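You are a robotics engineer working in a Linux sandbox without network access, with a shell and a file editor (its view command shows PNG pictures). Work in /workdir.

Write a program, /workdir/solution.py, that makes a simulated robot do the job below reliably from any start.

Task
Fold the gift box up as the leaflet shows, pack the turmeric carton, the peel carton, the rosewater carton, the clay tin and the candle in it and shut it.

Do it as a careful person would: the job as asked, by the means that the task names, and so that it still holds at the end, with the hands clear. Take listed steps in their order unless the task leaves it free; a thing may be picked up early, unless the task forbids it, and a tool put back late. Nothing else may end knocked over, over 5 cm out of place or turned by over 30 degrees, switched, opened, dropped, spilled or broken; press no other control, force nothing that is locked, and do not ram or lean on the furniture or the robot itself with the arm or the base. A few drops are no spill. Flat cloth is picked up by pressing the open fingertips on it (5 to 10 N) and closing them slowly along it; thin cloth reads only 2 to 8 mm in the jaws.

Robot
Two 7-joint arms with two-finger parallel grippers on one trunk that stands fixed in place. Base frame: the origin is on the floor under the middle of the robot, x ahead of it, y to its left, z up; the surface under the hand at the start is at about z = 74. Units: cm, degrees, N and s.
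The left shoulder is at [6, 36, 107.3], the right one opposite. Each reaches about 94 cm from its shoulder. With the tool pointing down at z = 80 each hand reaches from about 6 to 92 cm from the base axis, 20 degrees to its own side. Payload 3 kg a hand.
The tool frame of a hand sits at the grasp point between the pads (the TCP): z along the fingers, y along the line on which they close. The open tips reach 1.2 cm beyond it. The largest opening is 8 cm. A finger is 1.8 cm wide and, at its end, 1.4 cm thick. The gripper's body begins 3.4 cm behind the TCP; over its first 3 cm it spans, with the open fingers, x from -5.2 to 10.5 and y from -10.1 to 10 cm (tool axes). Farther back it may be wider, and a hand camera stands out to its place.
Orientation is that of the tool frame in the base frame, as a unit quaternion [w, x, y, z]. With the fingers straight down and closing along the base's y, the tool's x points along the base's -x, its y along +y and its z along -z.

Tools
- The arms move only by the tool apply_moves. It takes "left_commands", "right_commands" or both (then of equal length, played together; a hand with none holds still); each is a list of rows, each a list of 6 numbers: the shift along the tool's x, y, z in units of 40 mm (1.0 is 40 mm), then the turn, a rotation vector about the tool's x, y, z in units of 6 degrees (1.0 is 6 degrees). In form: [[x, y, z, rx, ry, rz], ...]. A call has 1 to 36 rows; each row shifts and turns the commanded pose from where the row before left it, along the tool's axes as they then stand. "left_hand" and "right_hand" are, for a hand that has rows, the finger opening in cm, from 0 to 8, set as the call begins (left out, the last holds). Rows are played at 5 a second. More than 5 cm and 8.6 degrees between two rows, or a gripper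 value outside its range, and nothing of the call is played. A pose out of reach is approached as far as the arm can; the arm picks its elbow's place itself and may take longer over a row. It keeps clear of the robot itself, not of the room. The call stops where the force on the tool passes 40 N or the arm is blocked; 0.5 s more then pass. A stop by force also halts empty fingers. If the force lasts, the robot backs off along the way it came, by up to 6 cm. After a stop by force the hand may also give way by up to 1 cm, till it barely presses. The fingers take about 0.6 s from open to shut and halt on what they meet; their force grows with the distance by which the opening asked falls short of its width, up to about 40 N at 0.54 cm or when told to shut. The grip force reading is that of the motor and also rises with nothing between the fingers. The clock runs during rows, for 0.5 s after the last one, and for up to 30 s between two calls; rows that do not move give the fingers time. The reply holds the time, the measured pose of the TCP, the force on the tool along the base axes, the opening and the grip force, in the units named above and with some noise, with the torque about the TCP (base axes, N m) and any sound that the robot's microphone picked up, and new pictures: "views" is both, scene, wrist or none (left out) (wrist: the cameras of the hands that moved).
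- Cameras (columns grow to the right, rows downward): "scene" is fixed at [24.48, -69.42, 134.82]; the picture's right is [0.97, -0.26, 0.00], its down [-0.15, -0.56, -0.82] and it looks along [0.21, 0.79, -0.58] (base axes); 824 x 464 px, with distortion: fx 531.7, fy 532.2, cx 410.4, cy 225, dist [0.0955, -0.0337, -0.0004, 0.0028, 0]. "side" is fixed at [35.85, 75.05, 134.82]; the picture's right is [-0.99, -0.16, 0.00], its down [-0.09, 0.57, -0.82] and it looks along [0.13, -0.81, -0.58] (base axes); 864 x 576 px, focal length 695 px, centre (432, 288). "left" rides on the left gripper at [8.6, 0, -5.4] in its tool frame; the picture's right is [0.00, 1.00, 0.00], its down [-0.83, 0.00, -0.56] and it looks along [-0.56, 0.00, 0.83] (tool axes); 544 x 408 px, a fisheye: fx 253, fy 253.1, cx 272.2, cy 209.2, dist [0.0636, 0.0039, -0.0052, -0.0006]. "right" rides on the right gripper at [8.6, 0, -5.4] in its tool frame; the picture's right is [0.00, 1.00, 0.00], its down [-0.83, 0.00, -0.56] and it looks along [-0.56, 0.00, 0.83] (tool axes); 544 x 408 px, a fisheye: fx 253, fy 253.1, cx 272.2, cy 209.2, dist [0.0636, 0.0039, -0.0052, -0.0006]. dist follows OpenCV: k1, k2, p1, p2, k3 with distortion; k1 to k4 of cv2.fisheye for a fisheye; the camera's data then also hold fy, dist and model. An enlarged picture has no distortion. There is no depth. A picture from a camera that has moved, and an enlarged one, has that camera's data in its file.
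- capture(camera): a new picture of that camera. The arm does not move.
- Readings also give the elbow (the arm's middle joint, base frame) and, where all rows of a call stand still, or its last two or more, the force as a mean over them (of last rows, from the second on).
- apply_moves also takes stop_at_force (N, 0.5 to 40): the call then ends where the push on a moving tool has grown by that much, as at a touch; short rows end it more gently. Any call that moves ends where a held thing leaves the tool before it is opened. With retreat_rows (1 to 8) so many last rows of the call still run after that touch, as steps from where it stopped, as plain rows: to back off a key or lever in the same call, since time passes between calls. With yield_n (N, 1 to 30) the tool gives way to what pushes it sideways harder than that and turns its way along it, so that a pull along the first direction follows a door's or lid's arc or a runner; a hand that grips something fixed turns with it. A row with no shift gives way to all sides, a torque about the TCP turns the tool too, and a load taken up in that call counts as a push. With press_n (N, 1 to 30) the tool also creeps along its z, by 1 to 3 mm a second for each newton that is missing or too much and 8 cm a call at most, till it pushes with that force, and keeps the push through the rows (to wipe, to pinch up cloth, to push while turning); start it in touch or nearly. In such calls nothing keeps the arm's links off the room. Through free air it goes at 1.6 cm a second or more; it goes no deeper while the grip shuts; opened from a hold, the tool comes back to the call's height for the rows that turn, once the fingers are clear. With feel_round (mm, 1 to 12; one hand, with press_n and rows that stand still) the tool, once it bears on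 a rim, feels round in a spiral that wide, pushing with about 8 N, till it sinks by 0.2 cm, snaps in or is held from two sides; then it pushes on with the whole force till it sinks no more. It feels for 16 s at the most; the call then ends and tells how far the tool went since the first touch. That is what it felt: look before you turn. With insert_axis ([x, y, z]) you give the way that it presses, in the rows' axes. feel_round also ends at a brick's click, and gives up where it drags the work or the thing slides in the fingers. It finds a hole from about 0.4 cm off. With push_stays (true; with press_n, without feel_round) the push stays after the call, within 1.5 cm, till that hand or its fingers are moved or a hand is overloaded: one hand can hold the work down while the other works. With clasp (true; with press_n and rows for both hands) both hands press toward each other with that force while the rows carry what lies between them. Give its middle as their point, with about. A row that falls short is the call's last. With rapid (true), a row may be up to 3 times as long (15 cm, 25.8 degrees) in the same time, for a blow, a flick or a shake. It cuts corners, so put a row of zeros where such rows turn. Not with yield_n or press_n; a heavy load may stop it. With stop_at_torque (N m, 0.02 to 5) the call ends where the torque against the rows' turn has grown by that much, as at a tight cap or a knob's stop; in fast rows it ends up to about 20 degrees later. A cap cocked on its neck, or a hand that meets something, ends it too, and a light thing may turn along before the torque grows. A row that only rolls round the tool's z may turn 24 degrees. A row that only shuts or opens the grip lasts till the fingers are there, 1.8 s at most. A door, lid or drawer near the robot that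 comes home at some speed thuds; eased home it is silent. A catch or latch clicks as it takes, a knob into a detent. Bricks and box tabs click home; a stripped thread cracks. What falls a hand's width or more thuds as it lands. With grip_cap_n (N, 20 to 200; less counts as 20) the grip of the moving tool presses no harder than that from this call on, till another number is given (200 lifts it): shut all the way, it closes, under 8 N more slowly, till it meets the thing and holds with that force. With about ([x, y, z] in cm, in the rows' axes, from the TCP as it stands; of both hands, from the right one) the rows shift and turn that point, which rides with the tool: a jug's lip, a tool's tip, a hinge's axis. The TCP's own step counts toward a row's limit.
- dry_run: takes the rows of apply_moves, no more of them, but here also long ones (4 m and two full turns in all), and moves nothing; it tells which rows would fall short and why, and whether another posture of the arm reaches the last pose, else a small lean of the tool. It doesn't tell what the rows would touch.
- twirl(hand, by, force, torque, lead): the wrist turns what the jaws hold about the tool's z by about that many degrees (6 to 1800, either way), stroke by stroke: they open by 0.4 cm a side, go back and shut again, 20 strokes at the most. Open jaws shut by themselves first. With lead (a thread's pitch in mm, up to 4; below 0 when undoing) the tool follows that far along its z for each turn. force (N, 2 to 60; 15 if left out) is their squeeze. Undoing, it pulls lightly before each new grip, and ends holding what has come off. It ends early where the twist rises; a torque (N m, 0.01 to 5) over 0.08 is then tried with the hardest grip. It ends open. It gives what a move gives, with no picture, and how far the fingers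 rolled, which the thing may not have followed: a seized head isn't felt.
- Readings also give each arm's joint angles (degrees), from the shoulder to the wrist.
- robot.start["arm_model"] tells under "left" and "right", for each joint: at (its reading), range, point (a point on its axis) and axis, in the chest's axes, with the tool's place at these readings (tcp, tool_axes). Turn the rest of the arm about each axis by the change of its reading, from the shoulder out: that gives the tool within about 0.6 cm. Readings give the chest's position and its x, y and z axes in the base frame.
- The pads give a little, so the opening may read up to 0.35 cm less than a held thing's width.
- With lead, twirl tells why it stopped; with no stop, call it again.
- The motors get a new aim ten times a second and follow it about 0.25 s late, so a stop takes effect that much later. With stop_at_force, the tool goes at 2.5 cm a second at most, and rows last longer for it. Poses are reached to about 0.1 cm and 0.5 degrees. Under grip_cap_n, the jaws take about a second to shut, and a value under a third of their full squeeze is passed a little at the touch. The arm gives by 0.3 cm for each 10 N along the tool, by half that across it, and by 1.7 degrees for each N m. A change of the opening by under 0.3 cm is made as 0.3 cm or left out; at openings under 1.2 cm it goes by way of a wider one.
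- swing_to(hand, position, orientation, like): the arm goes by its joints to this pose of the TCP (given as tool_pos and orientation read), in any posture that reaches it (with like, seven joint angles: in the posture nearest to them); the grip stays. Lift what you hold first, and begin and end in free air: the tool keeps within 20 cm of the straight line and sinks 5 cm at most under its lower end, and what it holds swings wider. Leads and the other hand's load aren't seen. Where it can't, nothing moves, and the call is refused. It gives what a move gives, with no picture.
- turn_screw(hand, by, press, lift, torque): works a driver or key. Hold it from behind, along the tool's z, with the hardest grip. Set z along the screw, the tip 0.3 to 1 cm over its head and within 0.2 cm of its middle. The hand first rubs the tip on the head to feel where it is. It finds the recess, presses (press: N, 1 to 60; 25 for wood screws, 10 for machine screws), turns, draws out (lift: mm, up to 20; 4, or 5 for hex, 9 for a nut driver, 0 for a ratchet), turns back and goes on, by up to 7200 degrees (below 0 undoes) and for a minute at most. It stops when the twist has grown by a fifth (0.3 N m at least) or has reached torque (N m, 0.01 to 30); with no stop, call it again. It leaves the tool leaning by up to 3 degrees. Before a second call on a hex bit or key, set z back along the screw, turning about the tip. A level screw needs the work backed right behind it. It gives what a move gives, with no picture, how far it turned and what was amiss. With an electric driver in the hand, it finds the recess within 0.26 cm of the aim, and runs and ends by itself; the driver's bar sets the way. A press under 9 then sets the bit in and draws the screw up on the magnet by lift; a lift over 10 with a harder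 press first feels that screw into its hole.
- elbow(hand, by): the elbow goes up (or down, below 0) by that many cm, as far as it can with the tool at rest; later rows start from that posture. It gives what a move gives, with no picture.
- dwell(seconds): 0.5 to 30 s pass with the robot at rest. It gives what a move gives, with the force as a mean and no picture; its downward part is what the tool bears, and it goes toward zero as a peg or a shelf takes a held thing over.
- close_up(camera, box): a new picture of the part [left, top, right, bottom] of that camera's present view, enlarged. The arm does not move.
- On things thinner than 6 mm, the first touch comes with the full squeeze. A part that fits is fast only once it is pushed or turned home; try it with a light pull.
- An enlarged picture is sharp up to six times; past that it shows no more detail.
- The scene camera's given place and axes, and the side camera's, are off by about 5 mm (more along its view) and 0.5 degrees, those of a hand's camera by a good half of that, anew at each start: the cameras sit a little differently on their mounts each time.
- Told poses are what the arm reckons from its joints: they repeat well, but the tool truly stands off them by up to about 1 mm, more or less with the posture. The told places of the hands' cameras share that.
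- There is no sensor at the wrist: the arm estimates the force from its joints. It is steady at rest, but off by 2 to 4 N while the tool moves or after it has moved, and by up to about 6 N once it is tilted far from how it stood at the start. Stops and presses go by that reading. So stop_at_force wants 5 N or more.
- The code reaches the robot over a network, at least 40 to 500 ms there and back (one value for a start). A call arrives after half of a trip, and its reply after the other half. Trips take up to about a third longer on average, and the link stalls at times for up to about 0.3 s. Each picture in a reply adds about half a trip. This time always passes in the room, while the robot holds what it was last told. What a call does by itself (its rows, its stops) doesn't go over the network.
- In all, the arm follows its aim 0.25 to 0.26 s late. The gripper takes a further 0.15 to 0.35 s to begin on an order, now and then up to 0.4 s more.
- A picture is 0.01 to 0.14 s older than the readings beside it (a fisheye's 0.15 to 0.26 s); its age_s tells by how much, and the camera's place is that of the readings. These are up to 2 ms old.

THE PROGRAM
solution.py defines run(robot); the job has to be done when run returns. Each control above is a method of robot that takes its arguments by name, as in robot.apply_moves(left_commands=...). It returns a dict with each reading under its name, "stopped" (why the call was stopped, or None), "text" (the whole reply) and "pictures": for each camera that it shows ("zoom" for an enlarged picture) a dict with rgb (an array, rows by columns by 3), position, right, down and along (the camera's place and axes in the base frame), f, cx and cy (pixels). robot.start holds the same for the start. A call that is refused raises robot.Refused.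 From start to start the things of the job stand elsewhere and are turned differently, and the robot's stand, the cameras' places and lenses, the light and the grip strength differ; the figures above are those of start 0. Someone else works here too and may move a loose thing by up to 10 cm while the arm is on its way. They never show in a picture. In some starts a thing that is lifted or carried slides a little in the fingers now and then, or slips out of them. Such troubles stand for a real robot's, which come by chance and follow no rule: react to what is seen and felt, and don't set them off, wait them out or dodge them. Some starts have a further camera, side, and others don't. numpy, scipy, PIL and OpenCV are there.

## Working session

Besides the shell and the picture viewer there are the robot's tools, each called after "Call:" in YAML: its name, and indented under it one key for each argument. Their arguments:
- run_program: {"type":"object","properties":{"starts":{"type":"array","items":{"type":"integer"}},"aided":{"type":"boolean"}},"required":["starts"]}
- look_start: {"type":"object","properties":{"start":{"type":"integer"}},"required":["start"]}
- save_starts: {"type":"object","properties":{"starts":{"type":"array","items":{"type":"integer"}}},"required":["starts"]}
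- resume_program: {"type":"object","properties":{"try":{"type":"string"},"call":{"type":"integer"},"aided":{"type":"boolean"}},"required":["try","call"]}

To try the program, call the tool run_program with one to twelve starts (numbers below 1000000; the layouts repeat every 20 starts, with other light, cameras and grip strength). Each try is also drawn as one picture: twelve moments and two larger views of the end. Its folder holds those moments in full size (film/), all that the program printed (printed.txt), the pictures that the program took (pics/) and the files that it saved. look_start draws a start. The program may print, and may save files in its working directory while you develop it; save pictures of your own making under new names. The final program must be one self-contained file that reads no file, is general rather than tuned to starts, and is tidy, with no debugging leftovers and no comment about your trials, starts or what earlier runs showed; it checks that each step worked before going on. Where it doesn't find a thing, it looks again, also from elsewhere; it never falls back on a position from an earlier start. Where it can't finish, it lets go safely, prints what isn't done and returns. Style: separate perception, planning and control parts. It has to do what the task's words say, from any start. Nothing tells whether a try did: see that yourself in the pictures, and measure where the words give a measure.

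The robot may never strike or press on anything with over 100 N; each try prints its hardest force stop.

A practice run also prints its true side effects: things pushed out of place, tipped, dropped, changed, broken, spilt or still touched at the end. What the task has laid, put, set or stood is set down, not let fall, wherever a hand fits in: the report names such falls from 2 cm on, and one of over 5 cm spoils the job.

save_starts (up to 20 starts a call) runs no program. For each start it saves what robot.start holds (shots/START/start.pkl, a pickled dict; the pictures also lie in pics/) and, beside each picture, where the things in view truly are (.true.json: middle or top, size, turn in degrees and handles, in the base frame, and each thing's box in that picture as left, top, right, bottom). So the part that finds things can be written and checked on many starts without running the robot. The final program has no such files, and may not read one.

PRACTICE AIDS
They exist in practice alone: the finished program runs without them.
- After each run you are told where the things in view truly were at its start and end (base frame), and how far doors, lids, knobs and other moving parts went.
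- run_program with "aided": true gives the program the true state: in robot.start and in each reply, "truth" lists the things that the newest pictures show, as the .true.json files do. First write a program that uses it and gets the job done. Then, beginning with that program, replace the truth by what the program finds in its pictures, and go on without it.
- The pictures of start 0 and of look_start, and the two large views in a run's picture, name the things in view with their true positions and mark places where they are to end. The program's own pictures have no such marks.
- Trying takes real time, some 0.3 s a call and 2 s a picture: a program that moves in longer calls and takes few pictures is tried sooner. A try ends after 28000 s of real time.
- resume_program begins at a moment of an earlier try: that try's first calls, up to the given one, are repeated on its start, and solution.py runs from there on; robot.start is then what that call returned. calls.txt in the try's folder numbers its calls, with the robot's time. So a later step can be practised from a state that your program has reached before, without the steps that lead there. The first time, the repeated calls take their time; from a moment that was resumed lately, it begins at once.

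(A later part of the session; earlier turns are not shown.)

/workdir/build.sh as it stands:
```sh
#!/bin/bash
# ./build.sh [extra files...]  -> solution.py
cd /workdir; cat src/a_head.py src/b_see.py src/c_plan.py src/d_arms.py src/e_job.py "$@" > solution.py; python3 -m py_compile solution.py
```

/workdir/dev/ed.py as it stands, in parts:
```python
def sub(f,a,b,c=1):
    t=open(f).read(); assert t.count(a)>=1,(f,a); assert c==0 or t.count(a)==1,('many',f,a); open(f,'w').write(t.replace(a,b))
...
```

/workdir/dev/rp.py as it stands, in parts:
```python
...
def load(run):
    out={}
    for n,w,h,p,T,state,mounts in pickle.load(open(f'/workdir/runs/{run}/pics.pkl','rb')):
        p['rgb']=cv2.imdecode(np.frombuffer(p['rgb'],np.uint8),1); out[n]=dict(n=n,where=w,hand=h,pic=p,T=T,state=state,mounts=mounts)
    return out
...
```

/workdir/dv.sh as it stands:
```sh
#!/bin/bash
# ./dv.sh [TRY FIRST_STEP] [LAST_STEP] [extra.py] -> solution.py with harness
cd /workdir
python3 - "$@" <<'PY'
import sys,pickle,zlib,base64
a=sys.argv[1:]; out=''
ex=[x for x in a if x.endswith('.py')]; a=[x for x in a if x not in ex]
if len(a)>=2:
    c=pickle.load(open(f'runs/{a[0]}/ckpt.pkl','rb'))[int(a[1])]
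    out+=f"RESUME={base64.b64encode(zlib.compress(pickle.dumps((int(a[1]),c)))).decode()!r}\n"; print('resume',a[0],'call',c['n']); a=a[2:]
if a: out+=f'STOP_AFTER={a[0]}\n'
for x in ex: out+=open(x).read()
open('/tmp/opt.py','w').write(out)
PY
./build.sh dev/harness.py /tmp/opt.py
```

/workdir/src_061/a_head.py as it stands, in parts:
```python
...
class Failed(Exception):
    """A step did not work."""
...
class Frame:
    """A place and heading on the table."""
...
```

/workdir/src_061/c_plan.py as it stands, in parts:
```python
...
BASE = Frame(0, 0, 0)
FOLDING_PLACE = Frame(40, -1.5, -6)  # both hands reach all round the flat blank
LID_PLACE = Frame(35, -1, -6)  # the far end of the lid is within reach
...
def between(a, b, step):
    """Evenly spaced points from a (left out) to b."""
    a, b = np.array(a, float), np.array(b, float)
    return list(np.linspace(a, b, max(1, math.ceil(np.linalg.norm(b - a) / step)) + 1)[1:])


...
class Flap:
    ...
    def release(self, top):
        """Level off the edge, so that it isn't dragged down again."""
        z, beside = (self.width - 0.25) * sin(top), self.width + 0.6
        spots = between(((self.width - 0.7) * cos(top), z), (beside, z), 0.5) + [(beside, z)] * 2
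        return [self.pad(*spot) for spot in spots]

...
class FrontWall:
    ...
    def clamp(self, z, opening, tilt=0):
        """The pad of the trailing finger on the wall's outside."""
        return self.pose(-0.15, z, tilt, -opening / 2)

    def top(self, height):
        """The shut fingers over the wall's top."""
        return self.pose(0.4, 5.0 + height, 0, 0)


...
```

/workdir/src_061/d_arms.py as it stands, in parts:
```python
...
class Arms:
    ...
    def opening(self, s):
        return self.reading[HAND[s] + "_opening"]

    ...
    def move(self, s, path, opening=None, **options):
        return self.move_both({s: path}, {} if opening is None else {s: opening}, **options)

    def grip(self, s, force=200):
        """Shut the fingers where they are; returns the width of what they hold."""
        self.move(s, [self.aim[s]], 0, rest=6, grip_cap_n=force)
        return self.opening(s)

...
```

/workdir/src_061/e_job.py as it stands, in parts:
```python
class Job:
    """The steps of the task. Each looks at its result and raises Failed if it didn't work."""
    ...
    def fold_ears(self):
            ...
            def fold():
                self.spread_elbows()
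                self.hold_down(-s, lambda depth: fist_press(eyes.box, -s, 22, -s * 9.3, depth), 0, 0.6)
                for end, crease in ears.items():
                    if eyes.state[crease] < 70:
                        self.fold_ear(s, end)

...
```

```bash
cd /workdir && ./lg 062_start0 12 48 | cut -c1-260; grep -n "force on the tool" runs/062_start0/log.txt | cut -c1-400
```

```text
[13 26s] swivel:1037 L t(7.25 13.25 23.82) e(.01 .04 .02) F(-1 1 -0) o8.0 |
[14 30s] swivel:1037 R t(-1.40 -13.46 23.77) e(.02 -.05 -.03) F(1 1 1) o8.0 |
[15 34s] place_blank:1180 L t(20.52 14.90 7.20) e(.05 -.06 0) F(-2 -0 0) o0.0 R t(-10.46 -.12 7.17) e(-.04 -.06 -.03) F(1 1 1) o0.0 |
[16 36s] place_blank:1180 L t(15.63 -.18 3.15) e(.05 -.05 -.05) F(0 -0 0) o0.0 R t(-10.42 -.05 3.20) e(0 .01 0) F(0 2 1) o0.0 |
   STAYED True .0s misfit 011
[18 38s] place_blank:1180 L t(15.61 -.17 .50) e(.03 -.05 .30) F(-1 3 8) o0.0 R t(-10.51 -.01 .47) e(-.09 .05 .27) F(2 2 8) o0.0 |
[19 43s] place_blank:1180 L t(15.30 -2.61 .51) e(.11 -.01 .31) F(0 5 9) o0.0 R t(-10.66 1.00 .46) e(-.11 -.07 .26) F(1 -1 9) o0.0 | box(40.3 -1.3 74.2)y-5t0
[20 45s] place_blank:1180 L t(15.36 -2.63 2.16) e(.07 -.03 -.04) F(1 0 0) o0.0 R t(-10.51 1.09 2.15) e(-.06 .01 -.05) F(-2 1 0) o0.0 |
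[21 48s] place_blank:1180 L t(13.09 22.19 7.20) e(-.03 -.08 0) F(0 -1 0) o0.0 R t(-10.16 -2.22 7.22) e(0 .02 .02) F(-1 0 2) o0.0 |
[22 51s] look_at_box:1087 L t(2.54 15.32 21.84) e(.10 -.08 .01) F(0 -1 -0) o7.98 R t(5.08 -16.00 21.83) e(-.11 -.02 0) F(1 1 0) o7.95 |
   SEE .1s box(40.3 -1.4 -5.6) err(.14 -.06)-.6 misfit 000
== 2 fold the sides up (after call 24)
[25 56s] hold_down:1291 R t(-6.11 -3.47 3.51) e(-.09 -.01 -.02) F(0 2 0) o7.95 |
   STAYED True .0s misfit .0116
[27 58s] hold_down:1293 R t(-6.06 -3.46 .71) e(-.07 0 .69) F(-3 -4 20) o7.9 |
[28 63s] lift_edge:1298 L t(.19 10.04 2.20) e(.04 -.11 .04) F(1 1 2) o6.48 |
[29 66s] lift_edge:1300 L t(.23 9.60 .23) e(.09 .23 .12) F(-0 10 6) o6.58 |
[30 68s] lift_edge:1301 L t(.30 9.75 .54) e(.20 .45 -.88) F(1 -1 2) o6.48 | box(40.3 -1.7 74.1)y-5t0 stopped in row 5 (right hand): passed its limit at 40 N
   LETGO Failed('a move was cut short (stopped in row 5 (right hand): passed its limit at 40 N
[31 71s] let_go:1106 L t(.28 9.99 5.56) e(-.02 .03 .02) F(1 -1 1) o7.98 |
[32 73s] let_go:1106 R t(-5.82 -4.52 5.57) e(-.03 -.13 -.03) F(-1 0 -2) o7.95 |
[33 78s] look_at_box:1087 L t(.68 16.01 21.85) e(.05 0 .03) F(-1 0 -0) o7.98 R t(3.58 -15.47 21.68) e(.22 -.09 -.15) F(-0 1 -2) o7.95 |
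[34 79s] look_at_box:1087 R t(3.38 -15.39 21.84) e(0 -.01 .01) F(-0 1 -1) o7.95 |
   SEE .5s box(40.4 -1.8 -5.5) err(.11 -.04)-.5 misfit 000
[37 84s] hold_down:1291 R t(-6.00 -3.42 3.48) e(.05 .02 -.05) F(0 1 2) o7.95 |
   STAYED True .0s misfit .0145
[39 86s] hold_down:1293 R t(-5.98 -3.41 .73) e(.04 .03 .71) F(-3 -2 19) o7.9 |
[40 91s] lift_edge:1298 L t(.13 10.22 2.22) e(-.08 .04 .06) F(-0 0 0) o6.48 |
[41 94s] lift_edge:1300 L t(.19 9.66 .22) e(-.01 .26 .11) F(-2 7 5) o6.54 |
[42 96s] lift_edge:1301 L t(.14 9.52 1.29) e(.05 .50 -.13) F(3 11 -1) o6.62 | ls=14
[43 98s] lift_edge:1302 L t(.11 10.48 1.44) e(.01 .11 .02) F(-1 -0 0) o6.48 | ls=0
[44 101s] lift_edge:1300 L t(.11 9.72 .22) e(.01 .24 .11) F(1 5 6) o6.53 |
[45 105s] lift_edge:1301 L t(-.02 9.22 2.18) e(.04 .51 -.13) F(1 11 0) o6.61 | box(40.4 -1.8 74.1)y-6t0 ls=24
[46 107s] lift_edge:1302 L t(-.12 10.47 2.27) e(-.05 .10 -.04) F(-0 -1 1) o6.48 | ls=6
[47 110s] lift_edge:1300 L t(.07 9.72 .20) e(-.03 .23 .09) F(0 5 9) o6.53 | box(40.4 -1.8 74.1)y-5t0
[48 116s] lift_edge:1301 L t(-.06 7.83 4.17) e(-.01 .22 -.14) F(-0 3 -2) o6.53 | box(40.4 -1.8 74.1)y-6t0 ls=54
30:[30 68s] lift_edge:1301<fold_flap L t(0.30 9.75 0.54) e(0.20 0.45 -0.88) F(1 -1 2) o6.48 | box(40.3 -1.7 74.1)y-5t0 stops so far: 1, the hardest at 40 N stopped in row 5 (right hand): the force on the tool passed its limit at 40 N (the readings are from after the stop); the commanded pose is now the measured one
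31:   LETGO Failed('a move was cut short (stopped in row 5 (right hand): the force on the tool passed its limit at 40 N (the readings are from after the stop); the commanded pose is now the measured one)')
287:[292 752s] set_down:1248<put_in L t(-2.70 3.10 0.95) e(0.00 0.07 0.15) F(0 -0 -0) o3.47 | turmeric(43.4 5.8 75.2)y162t0 stops so far: 1, the hardest at 40 N stopped in row 17 (left hand): the force on the tool changed by as much as was asked; the commanded pose now lies on the row's line, as far along as the tool got
299:[303 772s] set_down:1248<set_aside L t(-12.74 23.19 0.68) e(0.05 0.01 0.18) F(1 0 1) o3.33 | peel(40.1 28.0 74.9)y-155t0 stops so far: 1, the hardest at 40 N stopped in row 8 (left hand): the force on the tool changed by as much as was asked; the commanded pose now lies on the row's line, as far along as the tool got
312:[316 797s] set_down:1248<put_in L t(3.32 3.06 0.91) e(-0.03 0.00 0.11) F(-0 -0 1) o3.31 | peel(49.2 3.9 75.2)y162t0 bw=38 stops so far: 2, the hardest at 40 N stopped in row 17 (left hand): the force on the tool passed its limit at 40 N (the readings are from after the stop); the commanded pose is now the measured one
326:[329 826s] set_down:1248<put_in L t(0.71 -2.96 0.95) e(0.04 0.04 0.15) F(2 -1 2) o2.3 | rosewater(44.7 -1.0 75.2)y72t0 stops so far: 2, the hardest at 40 N stopped in row 17 (left hand): the force on the tool changed by as much as was asked; the commanded pose now lies on the row's line, as far along as the tool got
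340:[342 857s] set_down:1248<set_aside R t(6.99 -34.55 0.63) e(-0.02 -0.03 0.13) F(0 -0 -0) o4.1 | clay(41.0 -32.9 74.9)y159t0 stops so far: 2, the hardest at 40 N stopped in row 8 (right hand): the force on the tool changed by as much as was asked; the commanded pose now lies on the row's line, as far along as the tool got
353:[355 883s] set_down:1248<put_in R t(-3.25 -2.95 0.94) e(0.03 -0.03 0.14) F(-0 0 0) o4.1 | clay(41.0 0.3 75.2)y95t0 stops so far: 2, the hardest at 40 N stopped in row 17 (right hand): the force on the tool changed by as much as was asked; the commanded pose now lies on the row's line, as far along as the tool got
367:[368 910s] set_down:1248<put_in R t(4.36 -2.87 0.93) e(-0.01 0.02 0.13) F(-2 2 -0) o3.57 | candle(48.2 -2.0 75.1)y151t0 stops so far: 2, the hardest at 40 N stopped in row 17 (right hand): the force on the tool changed by as much as was asked; the commanded pose now lies on the row's line, as far along as the tool got
```

```bash
cd /workdir && ./lg 062_start1 272 305 | cut -c1-260; ./lg 062_start7 12 24 | cut -c1-260
```

```text
[272 664s] clear_hand:1185 R t(7.89 -27.75 21.88) e(-.09 .04 .06) F(-0 1 -0) o8.02 | bw=38
[273 667s] swivel:1037 L t(4.11 14.90 21.84) e(-.05 0 .02) F(-1 0 -0) o7.94 |
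[274 671s] pick:1212 L t(-4.52 18.65 4.63) e(.03 .02 -.02) F(-3 -0 -0) o7.94 |
   THING turmeric carton True (46.4 21.2 1.4) err(-.04 -.01)0
[276 673s] pick:1218 L t(-4.60 18.61 2.63) e(.01 .04 -.02) F(-2 1 -1) o4.98 |
[277 674s] pick:1219 L t(-4.59 18.61 .65) e(.02 .03 0) F(-3 0 -0) o4.98 |
[278 677s] pick:1220 L t(-4.59 18.61 .63) e(.02 .03 -.02) F(-2 0 -1) o3.5 |
[279 679s] holding:1232 L t(-4.63 18.64 3.23) e(-.02 .07 -.02) F(-2 -1 -1) o3.5 | turmeric(46.3 21.2 77.5)y1t0
   STAYED True .0s misfit 063
[281 680s] set_down:1247 L t(-3.84 12.52 8.22) e(-1.22 9.61 1.07) F(-0 -0 -0) o1.94 | turmeric(45.9 18.2 74.9)y-3t0 stopped in row 6 (left hand): the held thing left the tool
[282 682s] holding:1235 L t(-3.83 12.54 8.21) e(.02 .02 -.01) F(0 -0 -0) o0.0 |
   LETGO Failed('a move was cut short (stopped in row 6 (left hand): the held thing left the tool
[283 685s] let_go:1106 L t(-3.90 12.50 13.21) e(-.07 -.01 0) F(-1 -0 -1) o1.48 |
   THING turmeric carton True (45.9 18.2 -3.3) err(-.04 -.04)-0
[285 688s] pick:1212 L t(-4.18 15.57 4.64) e(-.04 .04 -.01) F(-1 -0 -0) o8.02 |
   THING turmeric carton True (45.8 18.2 -3.2) err(-.05 -.03)-0
[287 690s] pick:1218 L t(-4.15 15.53 2.63) e(0 -.01 -.02) F(-2 -0 1) o5.17 |
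[288 691s] pick:1219 L t(-4.11 15.54 .66) e(.05 -.01 .01) F(-1 -2 -1) o4.98 |
[289 694s] pick:1220 L t(-4.13 15.55 .65) e(.03 .01 0) F(-1 -2 -1) o3.5 |
[290 695s] holding:1232 L t(-4.14 15.57 3.24) e(.01 .02 -.01) F(-1 -1 -1) o3.5 | turmeric(45.8 18.2 77.5)y-3t0
   STAYED True .0s misfit 049
[292 698s] set_down:1247 L t(-2.67 2.90 7.15) e(-.04 .01 0) F(-1 1 -1) o3.5 | turmeric(43.3 5.7 81.4)y-18t0
[293 702s] set_down:1248 L t(-2.64 2.88 .93) e(-.03 -.02 .13) F(-2 0 -1) o3.5 | turmeric(43.4 5.7 75.2)y-18t0 stopped in row 17 (left hand): changed by as much as was asked
[294 705s] set_down:1253 L t(-2.65 2.89 7.41) e(0 .01 -.02) F(-2 1 0) o4.07 |
[295 706s] set_down:1254 L t(-2.63 2.93 9.96) e(.02 .05 .03) F(-1 -0 -1) o7.98 |
   THING turmeric carton True (43.7 5.6 162.5) err(.26 -.13)0
== 10 pack the peel carton (after call 296)
[297 709s] pick:1212 L t(-18.94 19.41 4.68) e(-.04 .03 .03) F(-2 1 -2) o7.98 |
   THING peel carton True (33.0 26.4 61.7) err(-.01 -.02)-0
[299 711s] pick:1218 L t(-18.90 19.37 2.62) e(.02 -.02 -.03) F(1 -0 -2) o6.38 |
[300 712s] pick:1219 L t(-18.91 19.38 .67) e(.02 -.01 .02) F(-1 0 -1) o6.38 |
[301 716s] pick:1220 L t(-18.92 19.38 .68) e(.01 0 .03) F(0 1 -1) o4.9 |
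[302 717s] holding:1232 L t(-18.92 19.43 3.27) e(0 .04 .02) F(-2 1 -2) o4.9 | peel(33.0 26.4 77.5)y62t0
[303 719s] set_down:1247 L t(-13.13 17.77 3.25) e(-.01 .05 0) F(-2 1 -3) o4.9 | peel(38.0 23.1 77.5)y62t0
[304 721s] set_down:1248 L t(-13.18 17.74 .66) e(-.06 .02 .16) F(-1 0 0) o4.9 | peel(37.9 23.0 74.9)y62t0 stopped in row 8 (left hand): changed by as much as was asked
[305 724s] set_down:1253 L t(-13.22 17.74 7.12) e(-.04 .01 -.04) F(-1 0 -2) o5.47 |
[13 22s] clear_hand:1185 R t(2.20 -15.99 21.76) e(0 -.03 -.06) F(-1 -0 0) o8.0 |
[14 24s] pick:1212 L t(.27 20.74 4.57) e(-.01 .01 -.08) F(0 0 -1) o8.0 | turmeric(50.2 6.5 74.9)y48t0
   THING turmeric carton True (50.2 6.6 48.9) err(.02 .09)1
   LETGO Failed('the turmeric carton has been moved')
[16 27s] let_go:1106 L t(.25 20.73 9.59) e(-.02 0 .02) F(-1 1 -1) o8.0 |
   THING turmeric carton True (50.2 6.6 49.3) err(-.02 .05)1
[18 29s] pick:1212 L t(5.44 17.77 4.63) e(0 -.02 -.02) F(-0 0 -2) o8.0 |
   THING turmeric carton True (50.3 6.5 48.6) err(.05 .04)1
[20 30s] pick:1218 L t(5.49 17.82 2.59) e(-.03 .04 -.06) F(-0 0 1) o5.0 |
[21 32s] pick:1219 L t(5.44 17.77 .65) e(-.08 -.02 0) F(-2 1 1) o5.0 |
[22 34s] pick:1220 L t(5.51 17.83 .67) e(0 .04 .02) F(-2 -0 -0) o3.48 |
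[23 36s] holding:1232 L t(5.50 17.78 3.19) e(-.02 -.01 -.06) F(-1 -2 -0) o3.48 | turmeric(50.2 6.4 77.4)y48t0
[24 38s] set_down:1247 L t(8.00 32.54 3.27) e(.01 .02 .02) F(-1 -1 -2) o3.48 | turmeric(54.0 21.0 77.5)y48t0
```

```bash
cd /workdir && cat > dev/exp_lock.py <<'EOF'

def lock_front_wall(self, wall):
    arms, clicks = self.arms, self.arms.clicks
    for height in (0.8, 0.65, 0.9, 0.65):
        arms.move(-1, [wall.clamp(1.9, 2.8)] * 4 + [wall.clamp(height, 2.8)], 2.8, step=0.4)
        arms.move(-1, [wall.clamp(height + 0.25, 1.0)] * 6, 0, step=0.3, grip_cap_n=200)
        if arms.opening(-1) < 1.1:
            break
    arms.move(-1, [wall.clamp(height + 0.25, 1.1)] * 6, 1.25)
    for z in (0.7, 0.5, 0.3, 0.1, -0.1):
        arms.move(-1, [wall.clamp(z, 1.1)] * 2, step=0.3)
    arms.move(-1, [wall.clamp(z, 1.0)] * 6, 0)
    arms.move(-1, [wall.clamp(z, 1.1)] * 6, 1.25)
    arms.move(-1, [wall.clamp(0.7, 1.1)] * 2)
    self.release(-1)
    for depth in (0.45, 0.7):
        arms.move(-1, [wall.top(1)] * 5 + [wall.top(0.3)], 0, step=1)
        arms.move(-1, [wall.top(-depth)], step=0.25, rest=3)
        if arms.clicks >= clicks + 2:
            break
    arms.move(-1, [wall.top(2)], step=0.7)
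Job.lock_front_wall = lock_front_wall
EOF
./dv.sh 062_start6 4 4 dev/exp_lock.py
```

```text
resume 062_start6 call 140
```

Call:
resume_program:
  try: "062_start6"
  call: 140
  aided: true

```text
start 6: the program ran to its end; ended at 507 s after 53 calls; force stops 0; side effects: none; picture: runs/063_start6/film.png
truly, at the start (base frame, cm): gift box middle [43.6, -4.9, 74.1], turned -110.0 degrees; turmeric carton middle [28.7, 16.6, 74.9], turned -65.0 degrees; gift box inside top [43.7, -5.0, 74.3], turned -110.0 degrees; peel carton middle [63.9, 6.2, 74.9], turned 140.0 degrees; rosewater carton middle [41.1, 25.8, 74.9], turned -5.0 degrees; clay tin middle [50.6, -28.1, 74.8], turned -95.0 degrees; candle middle [51.9, -37.3, 74.8], turned 170.0 degrees; gift box right lid wing middle [58.5, -20.5, 74.1], turned to 0.0 degrees (shut 90.0, open 0.0); gift box right back ear middle [49.1, -18.2, 74.1], turned to 0.0 degrees (shut 90.0, open 0.0); gift box lid flap middle [69.8, -14.6, 74.1], turned to 0.0 degrees (shut 90.0, open 0.0); gift box lid middle [61.5, -11.5, 74.1], turned to 0.0 degrees (shut 90.0, open 0.0); gift box left side middle [47.2, 5.0, 74.1], turned to -0.0 degrees (shut 90.0, open 0.0); dish lid middle [52.5, 48.5, 75.4], turned -90.0 degrees; gift box left back ear middle [56.4, 1.6, 74.1], turned to 0.0 degrees (shut 90.0, open 0.0); loofah pad middle [42.5, 45.5, 74.5], turned -90.0 degrees; gift box right side middle [39.9, -14.8, 74.1], turned to -0.0 degrees (shut 90.0, open 0.0)
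truly, at the end (base frame, cm): gift box middle [40.1, -1.4, 74.1], turned -94.0 degrees; turmeric carton middle [50.0, 18.9, 74.9], turned -64.0 degrees; gift box inside top [40.2, -1.4, 74.3], turned -94.0 degrees; peel carton middle [64.1, 18.9, 74.9], turned 140.0 degrees; rosewater carton middle [41.1, 25.8, 74.9], turned -5.0 degrees; clay tin middle [50.6, -28.1, 74.8], turned -95.0 degrees; candle middle [51.9, -37.3, 74.8], turned 170.0 degrees; gift box right side middle [39.5, -9.6, 76.6], turned to 89.1 degrees (shut 90.0, open 0.0); gift box left side middle [40.6, 6.8, 76.6], turned to 89.1 degrees (shut 90.0, open 0.0); gift box right back ear middle [47.0, -7.4, 76.6], turned to 85.8 degrees (shut 90.0, open 0.0); gift box left front ear middle [33.3, 4.3, 76.6], turned to 89.6 degrees (shut 90.0, open 0.0); gift box right front ear middle [32.6, -6.2, 76.6], turned to 89.6 degrees (shut 90.0, open 0.0); gift box left back ear middle [47.7, 3.6, 76.6], turned to 85.4 degrees (shut 90.0, open 0.0); gift box wall top middle [33.0, -1.0, 79.0], turned to 85.6 degrees (shut 90.0, open 0.0); gift box inner wall middle [33.3, -1.0, 76.6], turned to 93.5 degrees (shut 90.0, open 0.0); gift box front wall middle [32.6, -0.9, 76.6], turned to 89.4 degrees (shut 90.0, open 0.0)
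truly, parts that move: gift box right lid wing turns from 90 (shut) to 0 (open) degrees: 0 at the start, 0 to 0.1 on the way, 0 at the end; gift box right back ear turns from 90 (shut) to 0 (open) degrees: 0 at the start, -37.7 to 147.8 on the way, 85.8 at the end; gift box lid flap turns from 90 (shut) to 0 (open) degrees: 0 at the start, 0 to 0 on the way, 0 at the end; gift box lid turns from 90 (shut) to 0 (open) degrees: 0 at the start, 0 to 0 on the way, 0 at the end; gift box left side turns from 90 (shut) to 0 (open) degrees: -0 at the start, -0 to 150.3 on the way, 89.1 at the end; gift box left back ear turns from 90 (shut) to 0 (open) degrees: 0 at the start, -43 to 147.6 on the way, 85.4 at the end; gift box right side turns from 90 (shut) to 0 (open) degrees: -0 at the start, -0 to 149 on the way, 89.1 at the end; gift box left front ear turns from 90 (shut) to 0 (open) degrees: -0 at the start, -43.1 to 149.9 on the way, 89.6 at the end
The box is folded, packed and shut.
calls 193 time None
```

```bash
cd /workdir && ./lg 063_start6 170 196 | cut -c1-250
```

```text
[170 460s] release:1450 L t(6.30 8.22 7.72) e(.10 -.02 .02) F(-2 0 1) o2.79 | ls=90 wt=94
[171 464s] clear_hand:1185 L t(2.39 28.27 21.84) e(.07 .02 .02) F(-1 -1 0) o2.79 | lfe=90 rfe=90 wt=96 iw=8
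[172 466s] roll_front_wall:1425 R t(-6.13 -3.72 2.22) e(.09 .05 .17) F(-1 1 4) o3.1 | wt=98 iw=45
[173 469s] lock_front_wall:1740 R t(-6.26 -3.67 1.38) e(-.04 0 .43) F(0 2 -1) o2.81 | box(40.0 -1.4 74.2)y-3t0 iw=56 stopped in row 7 (right hand): the held thing left the tool
[174 470s] lock_front_wall:1740 L t(2.49 28.27 21.84) e(-.03 .01 .02) F(0 1 0) o2.79 R t(-6.21 -3.66 1.06) e(0 .10 .11) F(-2 1 2) o2.81 | iw=58
[175 473s] lock_front_wall:1741 R t(-6.70 -3.59 1.21) e(.01 .04 .01) F(0 1 2) o1.67 | box(39.6 -1.4 74.2)y-3t0 wt=75 iw=94
[176 476s] lock_front_wall:1740 R t(-6.34 -3.64 .82) e(-.01 .03 .02) F(0 0 -0) o2.81 | box(40.1 -1.4 74.2)y-3t0 rs=89 fw=88 wt=81 iw=77
[177 479s] lock_front_wall:1741 R t(-7.17 -3.64 .95) e(-.04 .02 -.10) F(1 2 -2) o0.92 | fw=90 wt=72 iw=108
[178 481s] lock_front_wall:1744 R t(-7.05 -3.64 .95) e(.03 .02 -.10) F(1 2 -2) o1.22 | wt=70
[179 483s] lock_front_wall:1746 R t(-7.06 -3.65 .81) e(.02 .01 -.04) F(2 2 -1) o1.22 |
[180 484s] lock_front_wall:1746 R t(-7.08 -3.66 .66) e(0 0 .01) F(1 1 0) o1.22 |
[181 485s] lock_front_wall:1746 R t(-7.07 -3.65 .65) e(.01 .01 .20) F(0 1 4) o1.22 |
[182 486s] lock_front_wall:1746 R t(-7.04 -3.65 .65) e(.03 .01 .40) F(-2 0 11) o1.22 |
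[183 488s] lock_front_wall:1746 R t(-7.02 -3.64 .64) e(.05 .01 .59) F(-3 -1 17) o1.22 |
[184 490s] lock_front_wall:1747 R t(-7.06 -3.73 .60) e(0 .04 .55) F(-3 -1 18) o0.94 | box(40.0 -1.4 74.2)y-4t0 ls=89 wt=75 iw=106
[185 493s] lock_front_wall:1748 R t(-6.97 -3.72 .49) e(.04 .06 .44) F(1 -0 14) o1.22 | wt=85 iw=94 heard: click, click
[186 494s] lock_front_wall:1749 R t(-7.04 -3.75 .76) e(-.03 .03 -.09) F(1 1 -1) o1.22 |
[187 497s] release:1450 R t(-7.05 -3.73 6.20) e(-.01 .03 -.06) F(1 1 -2) o3.73 |
[188 499s] lock_front_wall:1752 R t(-7.01 -3.74 5.41) e(0 .04 -.04) F(-1 2 -0) o0.0 |
[189 501s] lock_front_wall:1753 R t(-6.92 -3.76 5.10) e(.09 .02 .40) F(-1 -2 13) o0.0 |
[190 502s] lock_front_wall:1756 R t(-7.14 -3.78 7.07) e(-.02 0 -.08) F(1 1 -2) o0.0 |
[191 506s] look_at_box:1087 L t(-1.24 15.98 21.84) e(.01 -.02 .01) F(-1 0 0) o7.96 R t(.94 -15.50 21.77) e(-.01 -.07 -.06) F(0 0 -2) o7.94 |
   SEE .1s box(40.2 -1.5 -3.5) err(.06 -.12)0.5 misfit 000 fw=89/89 wt=60/86 iw=98/94 ls=93/89 lfe=87/90 lbe=87/85 rs=91/89 rfe=88/90 rbe=88/86
```

```bash
cd /workdir && cat dev/ed.py && python3 - <<'EOF'
import sys; sys.path.insert(0,'dev')
from ed import *
between(J,'    def lock_front_wall(self, wall):','    def release(self, s, wider=2.5):','''    def lock_front_wall(self, wall):
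        """Squeeze the inner wall against the outer one, then work its tabs into their slots under the palm."""
        arms, clicks = self.arms, self.arms.clicks
        for height in (0.8, 0.65, 0.9, 0.65):
            arms.move(-1, [wall.clamp(1.9, 2.8)] * 4 + [wall.clamp(height, 2.8)], 2.8, step=0.4)
            arms.move(-1, [wall.clamp(height + 0.25, 1.0)] * 6, 0, step=0.3, grip_cap_n=200)
            if arms.opening(-1) < 1.1:
                break
        if not 0.7 < arms.opening(-1) < 1.1:
            self.release(-1, 5)
            raise Failed("the inner wall did not come down")
        for depth in (0.1, 0.1, 0.2, 0.3, 0.4):
            arms.move(-1, [arms.aim[-1]] * 4 + [wall.clamp(-depth, 1.1)], 1.25, step=0.25, rest=3)
            if arms.clicks >= clicks + 2:
                arms.move(-1, [wall.clamp(0.9, 1.1)], step=0.4)
                self.release(-1)
                return
            arms.grip(-1)
        raise Failed("the tabs did not click into their slots")

''')
between(P,'''
    def top(self, height):''','''

class Lid:''','')
EOF
sed -n '/^class FrontWall/,/^class Lid/p' src/c_plan.py | tail -15; grep -n "def release" -B3 -A6 src/e_job.py
```

```text
def sub(f,a,b,c=1):
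    t=open(f).read(); assert t.count(a)>=1,(f,a); assert c==0 or t.count(a)==1,('many',f,a); open(f,'w').write(t.replace(a,b))
def between(f,a,b,new):
    t=open(f).read(); i=t.index(a); j=t.index(b,i) if b else len(t); open(f,'w').write(t[:i]+new+t[j:])
H,S,P,A,J=[f'/workdir/src/{n}.py' for n in('a_head','b_see','c_plan','d_arms','e_job')]
        return self.pad(*self.contact(wall, 0, 24))

    def push(self, x, z, opening=OPENING):
        """The back of the leading finger at a point."""
        return self.pose(x, z, 15, opening / 2 + 1.35)

    def roll(self, wall, bend, gap=0):
        return self.push(*(self.contact(wall, bend, 15) + gap * self.along(max(0, wall + bend - 90))))

    def clamp(self, z, opening, tilt=0):
        """The pad of the trailing finger on the wall's outside."""
        return self.pose(-0.15, z, tilt, -opening / 2)


class Lid:
404-            arms.grip(-1)
405-        raise Failed("the tabs did not click into their slots")
406-
407:    def release(self, s, wider=2.5):
408-        """Let go of a wall and draw the fingers off it."""
409-        pose = self.arms.pose(s)
410-        self.arms.move(s, [pose] * 4 + [backed_off(pose, 5.5)], self.arms.opening(s) + wider, step=1.6)
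411-
412-    def fold_front(self):
413-        eyes = self.eyes
```

```bash
cd /workdir && grep -n "wall.top\|\.top(" src/*.py; cat dev/allmock.sh; wc -l dev/*.py; sed -n 1,200p dev/mock.py
```

```text
src/a_head.py:134:    ("wall top", "front wall", (-12.26, 0), -U, both_sides([(-12.85, 7.9), (-12.26, 7.9)])),
src/a_head.py:135:    ("inner wall", "wall top", (-12.85, 0), -U,
src/e_job.py:374:        angle, bend = state["front wall"], min(state["wall top"] + state["inner wall"], 90)
src/e_job.py:416:            self.look_at_box([dict(zip(("front wall", "wall top", "inner wall"), shape)) for shape in shapes], 0)
#!/bin/bash
cd /workdir; L=${@:-$(seq 0 19)}
for s in $L; do echo $s; done | xargs -P 2 -I{} sh -c 'python3 dev/mock2.py {} > /tmp/mock_{}.txt 2>&1'
for s in $L; do grep -v "The box is folded\|calls" /tmp/mock_$s.txt | sed 's/ carton//; s/    aside/ |/; s/Not done.*//' | tr '\n' ' ' | tr -s ' '| cut -c1-420; echo; done
     9 dev/c1.py
    13 dev/c2.py
    30 dev/c3.py
    14 dev/c4.py
    14 dev/c5.py
    22 dev/c6.py
    22 dev/c7.py
     7 dev/c8.py
    16 dev/cmp.py
    29 dev/e1.py
    17 dev/e10.py
     4 dev/e11.py
     7 dev/e12.py
     8 dev/e13.py
     8 dev/e14.py
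    14 dev/e15.py
    15 dev/e16.py
     9 dev/e17.py
    28 dev/e18.py
    24 dev/e2.py
     7 dev/e20.py
     7 dev/e21.py
    12 dev/e22.py
     4 dev/e23.py
    16 dev/e24.py
     9 dev/e25.py
     5 dev/e26.py
     5 dev/e27.py
     8 dev/e28.py
     7 dev/e29.py
    18 dev/e3.py
     8 dev/e30.py
     7 dev/e31.py
     9 dev/e32.py
    13 dev/e33.py
     9 dev/e34.py
    10 dev/e35.py
     6 dev/e36.py
    18 dev/e37.py
    10 dev/e38.py
     7 dev/e39.py
    18 dev/e4.py
    21 dev/e40.py
     4 dev/e5.py
    29 dev/e6.py
    19 dev/e7.py
    24 dev/e8.py
    25 dev/e9.py
     5 dev/ed.py
    22 dev/exp_lock.py
    22 dev/handview.py
   111 dev/harness.py
     5 dev/jt.py
    54 dev/kin.py
    54 dev/kin_in.py
   212 dev/lib.py
    13 dev/mis.py
    41 dev/mock.py
   113 dev/mock2.py
    25 dev/ortho.py
    12 dev/probe_body.py
    26 dev/rp.py
    27 dev/slots.py
    55 dev/stance.py
   443 dev/steps.py
    28 dev/t1.py
    28 dev/t2.py
    20 dev/t3.py
    25 dev/t4.py
    17 dev/t5.py
  2003 total
"""kinematic stand-in: python3 dev/mock.py [solution.py]"""
import sys, pickle, numpy as np, runpy, collections
sys.path.insert(0,'/workdir/dev')
import kin_in as K
from scipy.spatial.transform import Rotation as Rot
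class T(dict):
    def __missing__(s,k): return {'now':99}
class Mock:
    class Refused(Exception): pass
    def __init__(s,n=3):
        s.start=pickle.load(open(f'/workdir/shots/{n}/start.pkl','rb')); s.t=0
        s.j={h:np.array(s.start[h+'_joint angles']) for h in('left','right')}
        s.c={}
        for h in s.j:
            F=K.fk(h,s.j[h])[7]; q=s.start[h+'_orientation']
            s.c[h]=(np.array(s.start[h+'_tool_pos'],float),Rot.from_quat([q[1],q[2],q[3],q[0]]).as_matrix())
        s.op={'left':8,'right':8}
    def reply(s):
        r={'time_s':s.t,'stopped':None,'text':'','pictures':s.start['pictures'],'truth':[]}
        for h in s.j:
            x,y,z,w=Rot.from_matrix(s.c[h][1]).as_quat()
            r.update({h+'_tool_pos':list(s.c[h][0]),h+'_orientation':[w,x,y,z],h+'_wrist_force':[0,0,0],h+'_opening':s.op[h],h+'_joint angles':[round(float(a),1) for a in s.j[h]],h+'_gripper_force':0})
        return r
    def apply_moves(s,**k):
        for h in s.j:
            if k.get(h+'_hand') is not None: s.op[h]=k[h+'_hand']
            for row in k.get(h+'_commands') or []:
                p,R=s.c[h]; row=np.array(row); s.c[h]=(p+R@row[:3]*4,R@Rot.from_rotvec(np.radians(row[3:]*6)).as_matrix())
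                s.j[h],e=K.ik(h,s.j[h],*s.c[h])
                if e>.3: print('  MOCK unreachable',h,round(e,1),s.j[h].round())
        s.t+=.7+.2*len(k.get('left_commands') or k.get('right_commands'))
        return s.reply()
    def dwell(s,seconds): s.t+=seconds; return s.reply()
    def capture(s,camera): return s.reply()
    def close_up(s,camera,box): return s.reply()
if __name__=='__main__':
    m=runpy.run_path(sys.argv[1] if len(sys.argv)>1 else '/workdir/solution.py'); G=m['run'].__globals__
    old=G['Rig'].__init__
    def init(s,r): old(s,r); s.truth=T({"gift box":{"centre":[45,0,74],"yaw":-90}})
    G['Rig'].__init__=init; G['st']=lambda g,B,tag,*h:print(g.n,tag,end='; ')
    m['run'](Mock()); print('done')
```

```bash
cd /workdir && cat dev/mock2.py; cat dev/probe_body.py; cat dev/jt.py
```

```text
"""kinematic stand-in for the clean program: python3 dev/mock2.py START..."""
import sys, pickle, json, glob, math, numpy as np
sys.path.insert(0,'/workdir/dev')
import kin_in as K
from scipy.spatial.transform import Rotation as Rot
L={}; exec(open('/workdir/dev/lib.py').read(),L)
G={}; exec(''.join(open(f'/workdir/src/{n}.py').read() for n in('a_head','b_see','c_plan','d_arms','e_job')),G)
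np.set_printoptions(precision=1,suppress=True,linewidth=200)
Frame=G['Frame']
def where():
    f=sys._getframe(); out=[]
    while f:
        if f.f_code.co_filename=='<string>' and f.f_code.co_name not in('move','move_both','reach','persist','run','<lambda>','travel','play'): out.append(f.f_code.co_name+(':%d'%f.f_lineno if not out else ''))
        f=f.f_back
    return '<'.join(out[:3])
class Mock:
    class Refused(Exception): pass
    def __init__(s,n):
        s.start=pickle.load(open(f'/workdir/shots/{n}/start.pkl','rb')); s.t=0; s.n=0; s.caps=0; s.num=n
        s.j={h:np.array(s.start[h+'_joint angles']) for h in('left','right')}; s.c={}
        for h in s.j:
            q=s.start[h+'_orientation']; s.c[h]=(np.array(s.start[h+'_tool_pos'],float),Rot.from_quat([q[1],q[2],q[3],q[0]]).as_matrix())
        s.op={'left':8,'right':8}; s.held=None; s.said=set()
        s.T={t['name']:t for f in glob.glob(f'/workdir/shots/{n}/pics/*.true.json') for t in json.load(open(f))['things']}
    def say(s,kind,*a):
        w=where()
        if (kind,w) not in s.said: s.said.add((kind,w)); print('   ',kind,w,*a)
    def reply(s):
        r={'time_s':s.t,'stopped':None,'text':'','chest position':[0,0,107.3],'pictures':s.start['pictures']}
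        for h in s.j:
            x,y,z,w=Rot.from_matrix(s.c[h][1]).as_quat()
            r.update({h+'_tool_pos':list(s.c[h][0]),h+'_orientation':[w,x,y,z],h+'_wrist_force':[0,0,0],h+'_opening':s.op[h],h+'_joint angles':list(s.j[h]),h+'_gripper_force':0})
        return r
    def apply_moves(s,**k):
        s.n+=1
        for h in s.j:
            if k.get(h+'_hand') is not None:
                s.op[h]=k[h+'_hand']
                if s.op[h]==0 and 'grip_cap_n' in k: s.op[h]=s.held or .92
        N=len(k.get('left_commands') or k.get('right_commands')); assert 1<=N<=36
        eyes=s.job.eyes
        for i in range(N):
            for h in s.j:
                if not k.get(h+'_commands'): continue
                row=np.array(k[h+'_commands'][i]); p,R=prev=s.c[h]
                if np.linalg.norm(row[:3])*4>5 or np.linalg.norm(row[3:])*6>8.6: s.say('LONGROW',row)
                s.c[h]=(p+R@row[:3]*4,R@Rot.from_rotvec(np.radians(row[3:]*6)).as_matrix())
                s.j[h],e=K.ik(h,s.j[h],*s.c[h])
                if e>.3: s.say('UNREACH',h,round(e,1),s.j[h].round(),s.c[h][0])
                m=np.minimum(s.j[h]-K.LO,K.HI-s.j[h])
                sv=np.linalg.svd(K.jac(h,K.fk(h,s.j[h])))[1][5]
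                if sv<.04: s.say('SING',h,round(sv,3),s.j[h].round())
                if s.j[h][3]>167 or s.j[h][3]+.25*(abs(s.j[h][4])-94)>159.5: s.say('TIGHT',h,s.j[h].round())
                if m.min()<3: s.say('LIMIT',h,s.j[h].round())
                z=L['lowest'](*s.c[h],s.op[h])-74
                if z<-1.5: s.say('THROUGH',h,z)
                if z<1 and L['lowest'](*prev,s.op[h])-74-z>.85: s.say('FAST',h,z)
                f=sys._getframe(); th=None
                while f and th is None: th=f.f_locals.get('thing') if f.f_code.co_name in('put_in','set_aside') else None; f=f.f_back
                for t,pl in eyes.things.items():
                    if t!=th:
                        c=G['clearance'](s.c[h],G['hand_boxes'](s.op[h]),G['thing_corners'](t,pl))
                        if c<(.3 if th else .8): s.say('THING',h,t.name,round(c,2))
                if len(eyes.stand):
                    c=G['clearance'](s.c[h],G['hand_boxes'](s.op[h]),eyes.stand)
                    if c<1: s.say('STAND',h,round(c,2))
            if i%2==0 or i==N-1:
                c=K.clearance(s.j['left'],s.j['right'])
                if c[0]<3: s.say('LINK',c)
                g=L['hgap'](s.c['left'],s.op['left'],s.c['right'],s.op['right'])
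                if g<.7: s.say('GAP',round(g,1),L['WHO'])
        s.t+=.7+.2*N
        return s.reply()
    def swing_to(s,hand,position,orientation,like):
        s.j[hand],e=K.ik(hand,like,*s.c[hand],it=30); s.n+=1; s.t+=2; return s.reply()
    def dwell(s,seconds): s.t+=seconds; s.n+=1; return s.reply()
    def capture(s,camera): s.caps+=1; return s.reply()
E=G['Eyes']
def find_blank(s,views):
    b=s.robot.T['gift box']; s.state=G['Blank'].flat_state(Frame(*b['centre'][:2],b['yaw']+90)); return True
def find_thing(s,views,thing):
    if thing not in s.things: t=s.robot.T[thing.name]; s.things[thing]=Frame(*t['centre'][:2],t['yaw'])
    return True
def map_table(s,views):
    for f in sorted(glob.glob(f'/workdir/runs/*_start{s.robot.num}/ckpt.pkl'))[::-1]:
        c=pickle.load(open(f,'rb')).get(1)
        if c and 'bare' in c and np.shape(c['bare'])==s.bare.shape: s.bare=np.array(c['bare']); s.stand=np.array(c['stand']).reshape(-1,3); return
    print('    (fake map)')
    x,y=s.GRID[...,0],s.GRID[...,1]
    top=max(28,max(p.y for p in s.things.values())+5)
    s.bare=(x>22.5)&(y<top)&(y>-50)&~((x>73.5)&(abs(y)<15))
    s.stand=np.array([(73.5+d,y,74+1.55*d) for d in range(12) for y in range(-15,16)],float)
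E.find_blank=find_blank; E.find_thing=find_thing; E.map_table=map_table
E.view=lambda s,side:s.robot.capture(camera='left')
E.follow_things=lambda s,v:None
E.box_stayed=lambda s,v:True
E.follow_box=lambda s,views,shapes=({},):s.state.update(shapes[0])
A=G['Arms']; old=A.grip
def grip(s,side,force=200):
    f=sys._getframe(1); s.robot.held={'pick':f.f_locals.get('width'),'holding':f.f_locals.get('width'),'take_front_wall':.92}.get(f.f_code.co_name,.3)
    r=old(s,side,force); s.robot.held=None; return r
A.grip=grip
J=G['Job']; oldi=J.__init__
def init(s,robot): oldi(s,robot); robot.job=s
J.__init__=init
olds=J.set_aside
def sa(s,thing):
    a=s.eyes.things[thing]; olds(s,thing); t=s.eyes.things[thing]
    print('    aside',thing.name,round(a.x),round(a.y),'->',round(t.x),round(t.y))
J.set_aside=sa
if __name__=='__main__':
    for n in sys.argv[1:]:
        print('start',n); m=Mock(int(n)); G['run'](m); print('    calls',m.n,'pictures',m.caps,'time',round(m.t))
_play=Arms.play
def _probe(self,poses,**o):
    r=_play(self,poses,**o)
    if SPY.r.start.get('_noprobe'): return r
    for s in poses:
        q=self.reading[HAND[s]+'_joint angles']
        if abs(q[4])>60 and q[3]+.25*(abs(q[4])-94)>153:
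            p,R=self.aim[s]; d=unit(np.array([6,36*s,p[2]])-p)
            t=SPY.r.dry_run(**{HAND[s]+'_commands':[[*(d@R/4).tolist(),0,0,0]]*8}); SPY.n+=1
            SPY.say('   PROBE',HAND[s],[round(x) for x in q],t['text'][:200].replace('\n',' '))
    return r
Arms.play=_probe
import pickle,sys
run,a,b=sys.argv[1],int(sys.argv[2]),int(sys.argv[3])
for n,name,w,k,r in pickle.load(open(f'/workdir/runs/{run}/calls.pkl','rb')):
    if a<=n<=b and 'right_joint angles' in r:
        print(n,w[:22],*[f"{h[0].upper()} {[round(x) for x in r[h+'_tool_pos']]} q{[round(x) for x in r[h+'_joint angles']]}" for h in('left','right')])
```

```bash
cd /workdir && cat > dev/tight.py <<'EOF'
import pickle,sys,glob
for run in sys.argv[1:]:
    rows=[]
    for n,name,w,k,r in pickle.load(open(f'/workdir/runs/{run}/calls.pkl','rb')):
        for h in('left','right'):
            q=r.get(h+'_joint angles')
            if q and (h+'_commands' in k or k.get('hand')==h):
                m=min(162+.25*(94-abs(q[4])),173)-q[3]
                rows.append((round(m,1),n,h[0],w.split(':')[0],[round(x) for x in r[h+'_tool_pos']],round(q[3]),round(q[4])))
    rows.sort(); seen=set(); out=[]
    for r in rows:
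        if r[3] not in seen and r[0]<7: seen.add(r[3]); out.append(r)
    print(run,*out,sep='\n   ')
EOF
python3 dev/tight.py 062_start0 062_start1 062_start4 062_start5 062_start6 062_start7
```

```text
062_start0
   (4.4, 135, 'r', 'raise_front_wall', [24, -4, 79], 156, -102)
   (4.7, 114, 'r', 'fold_ear', [28, -10, 82], 159, -87)
   (4.8, 175, 'r', 'release', [28, -3, 83], 156, -100)
   (6.5, 254, 'r', 'raise_back_wall', [28, -2, 77], 150, -116)
062_start1
   (3.8, 258, 'r', 'release', [28, -4, 82], 156, -103)
   (4.5, 105, 'r', 'fold_ear', [28, -11, 82], 159, -87)
   (5.2, 245, 'r', 'raise_back_wall', [28, -2, 77], 151, -117)
   (5.5, 125, 'r', 'raise_front_wall', [25, -5, 79], 156, -98)
   (6.2, 239, 'r', 'take_front_wall', [28, -2, 82], 154, -103)
062_start4
   (3.1, 273, 'r', 'release', [28, -3, 82], 156, -105)
   (4.2, 142, 'r', 'fold_ear', [28, -11, 82], 160, -87)
   (4.4, 260, 'r', 'raise_back_wall', [28, -2, 77], 151, -119)
   (5.6, 254, 'r', 'take_front_wall', [28, -2, 82], 154, -105)
   (5.9, 161, 'r', 'raise_front_wall', [24, -4, 79], 155, -98)
062_start5
   (2.4, 144, 'r', 'fold_ear', [27, -10, 82], 161, -90)
   (4.6, 296, 'r', 'release', [28, -3, 82], 155, -102)
   (6.0, 283, 'r', 'raise_back_wall', [28, -2, 77], 150, -116)
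   (6.8, 276, 'r', 'take_front_wall', [28, -2, 82], 153, -102)
062_start6
   (2.0, 268, 'r', 'let_go', [27, -4, 87], 160, -94)
   (4.2, 266, 'r', 'take_front_wall', [27, -3, 82], 155, -104)
   (4.5, 149, 'r', 'raise_front_wall', [23, -4, 79], 156, -102)
   (4.8, 130, 'r', 'fold_ear', [28, -10, 82], 159, -87)
   (4.8, 192, 'r', 'release', [28, -3, 83], 156, -100)
062_start7
   (3.2, 276, 'r', 'release', [28, -3, 82], 156, -105)
   (3.8, 145, 'r', 'fold_ear', [28, -11, 82], 160, -87)
   (4.7, 263, 'r', 'raise_back_wall', [28, -2, 77], 151, -118)
   (5.8, 257, 'r', 'take_front_wall', [28, -2, 82], 153, -105)
```

```bash
cd /workdir && python3 - <<'EOF'
import sys; sys.path.insert(0,'dev')
from ed import *
sub(P,'FOLDING_PLACE = Frame(40, -1.5, -6)','FOLDING_PLACE = Frame(40.7, -1.5, -6)')
EOF
time dev/allmock.sh 2 3 6 8 9 10; ./dv.sh
```

```text
start 2 | turmeric 32 10 -> 57 26 | peel 33 20 -> 40 29 | clay tin 40 -24 -> 41 -33 | candle 52 -22 -> 56 -31 STAND hold_down:1289<fold<fold_ears left 0.81 

start 3 | turmeric 52 15 -> 62 20 | candle 56 -22 -> 55 -23 

start 6 | turmeric 29 17 -> 50 19 | peel 64 6 -> 64 19 

start 8 | peel 43 24 -> 43 27 | rosewater 52 16 -> 54 27 | clay tin 48 -29 -> 48 -33 | candle 39 -21 -> 41 -40 | turmeric 29 23 -> 63 21 SING set_down:1243<put_in<pack right 0.039 [ 91. 6. -55. 159. 17. 18. 38.] 

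start 9 | rosewater 64 12 -> 64 19 | turmeric 32 30 -> 40 30 | clay tin 29 -19 -> 41 -22 | candle 34 -29 -> 40 -29 

start 10 | clay tin 30 -17 -> 41 -31 | rosewater 32 24 -> 39 24 

real	0m28.570s
user	0m52.165s
sys	0m1.352s
```

```bash
cd /workdir && sed -i 's/fist_press(eyes.box, -s, 22, -s \* 9.3, depth)/fist_press(eyes.box, -s, 21.4, -s * 9.3, depth)/' src/e_job.py && dev/allmock.sh 2 3 ; ./dv.sh
```

```text
start 2 | turmeric 32 10 -> 57 26 | peel 33 20 -> 40 29 | clay tin 40 -24 -> 41 -33 | candle 52 -22 -> 56 -31 

start 3 | turmeric 52 15 -> 62 20 | candle 56 -22 -> 55 -23 
```

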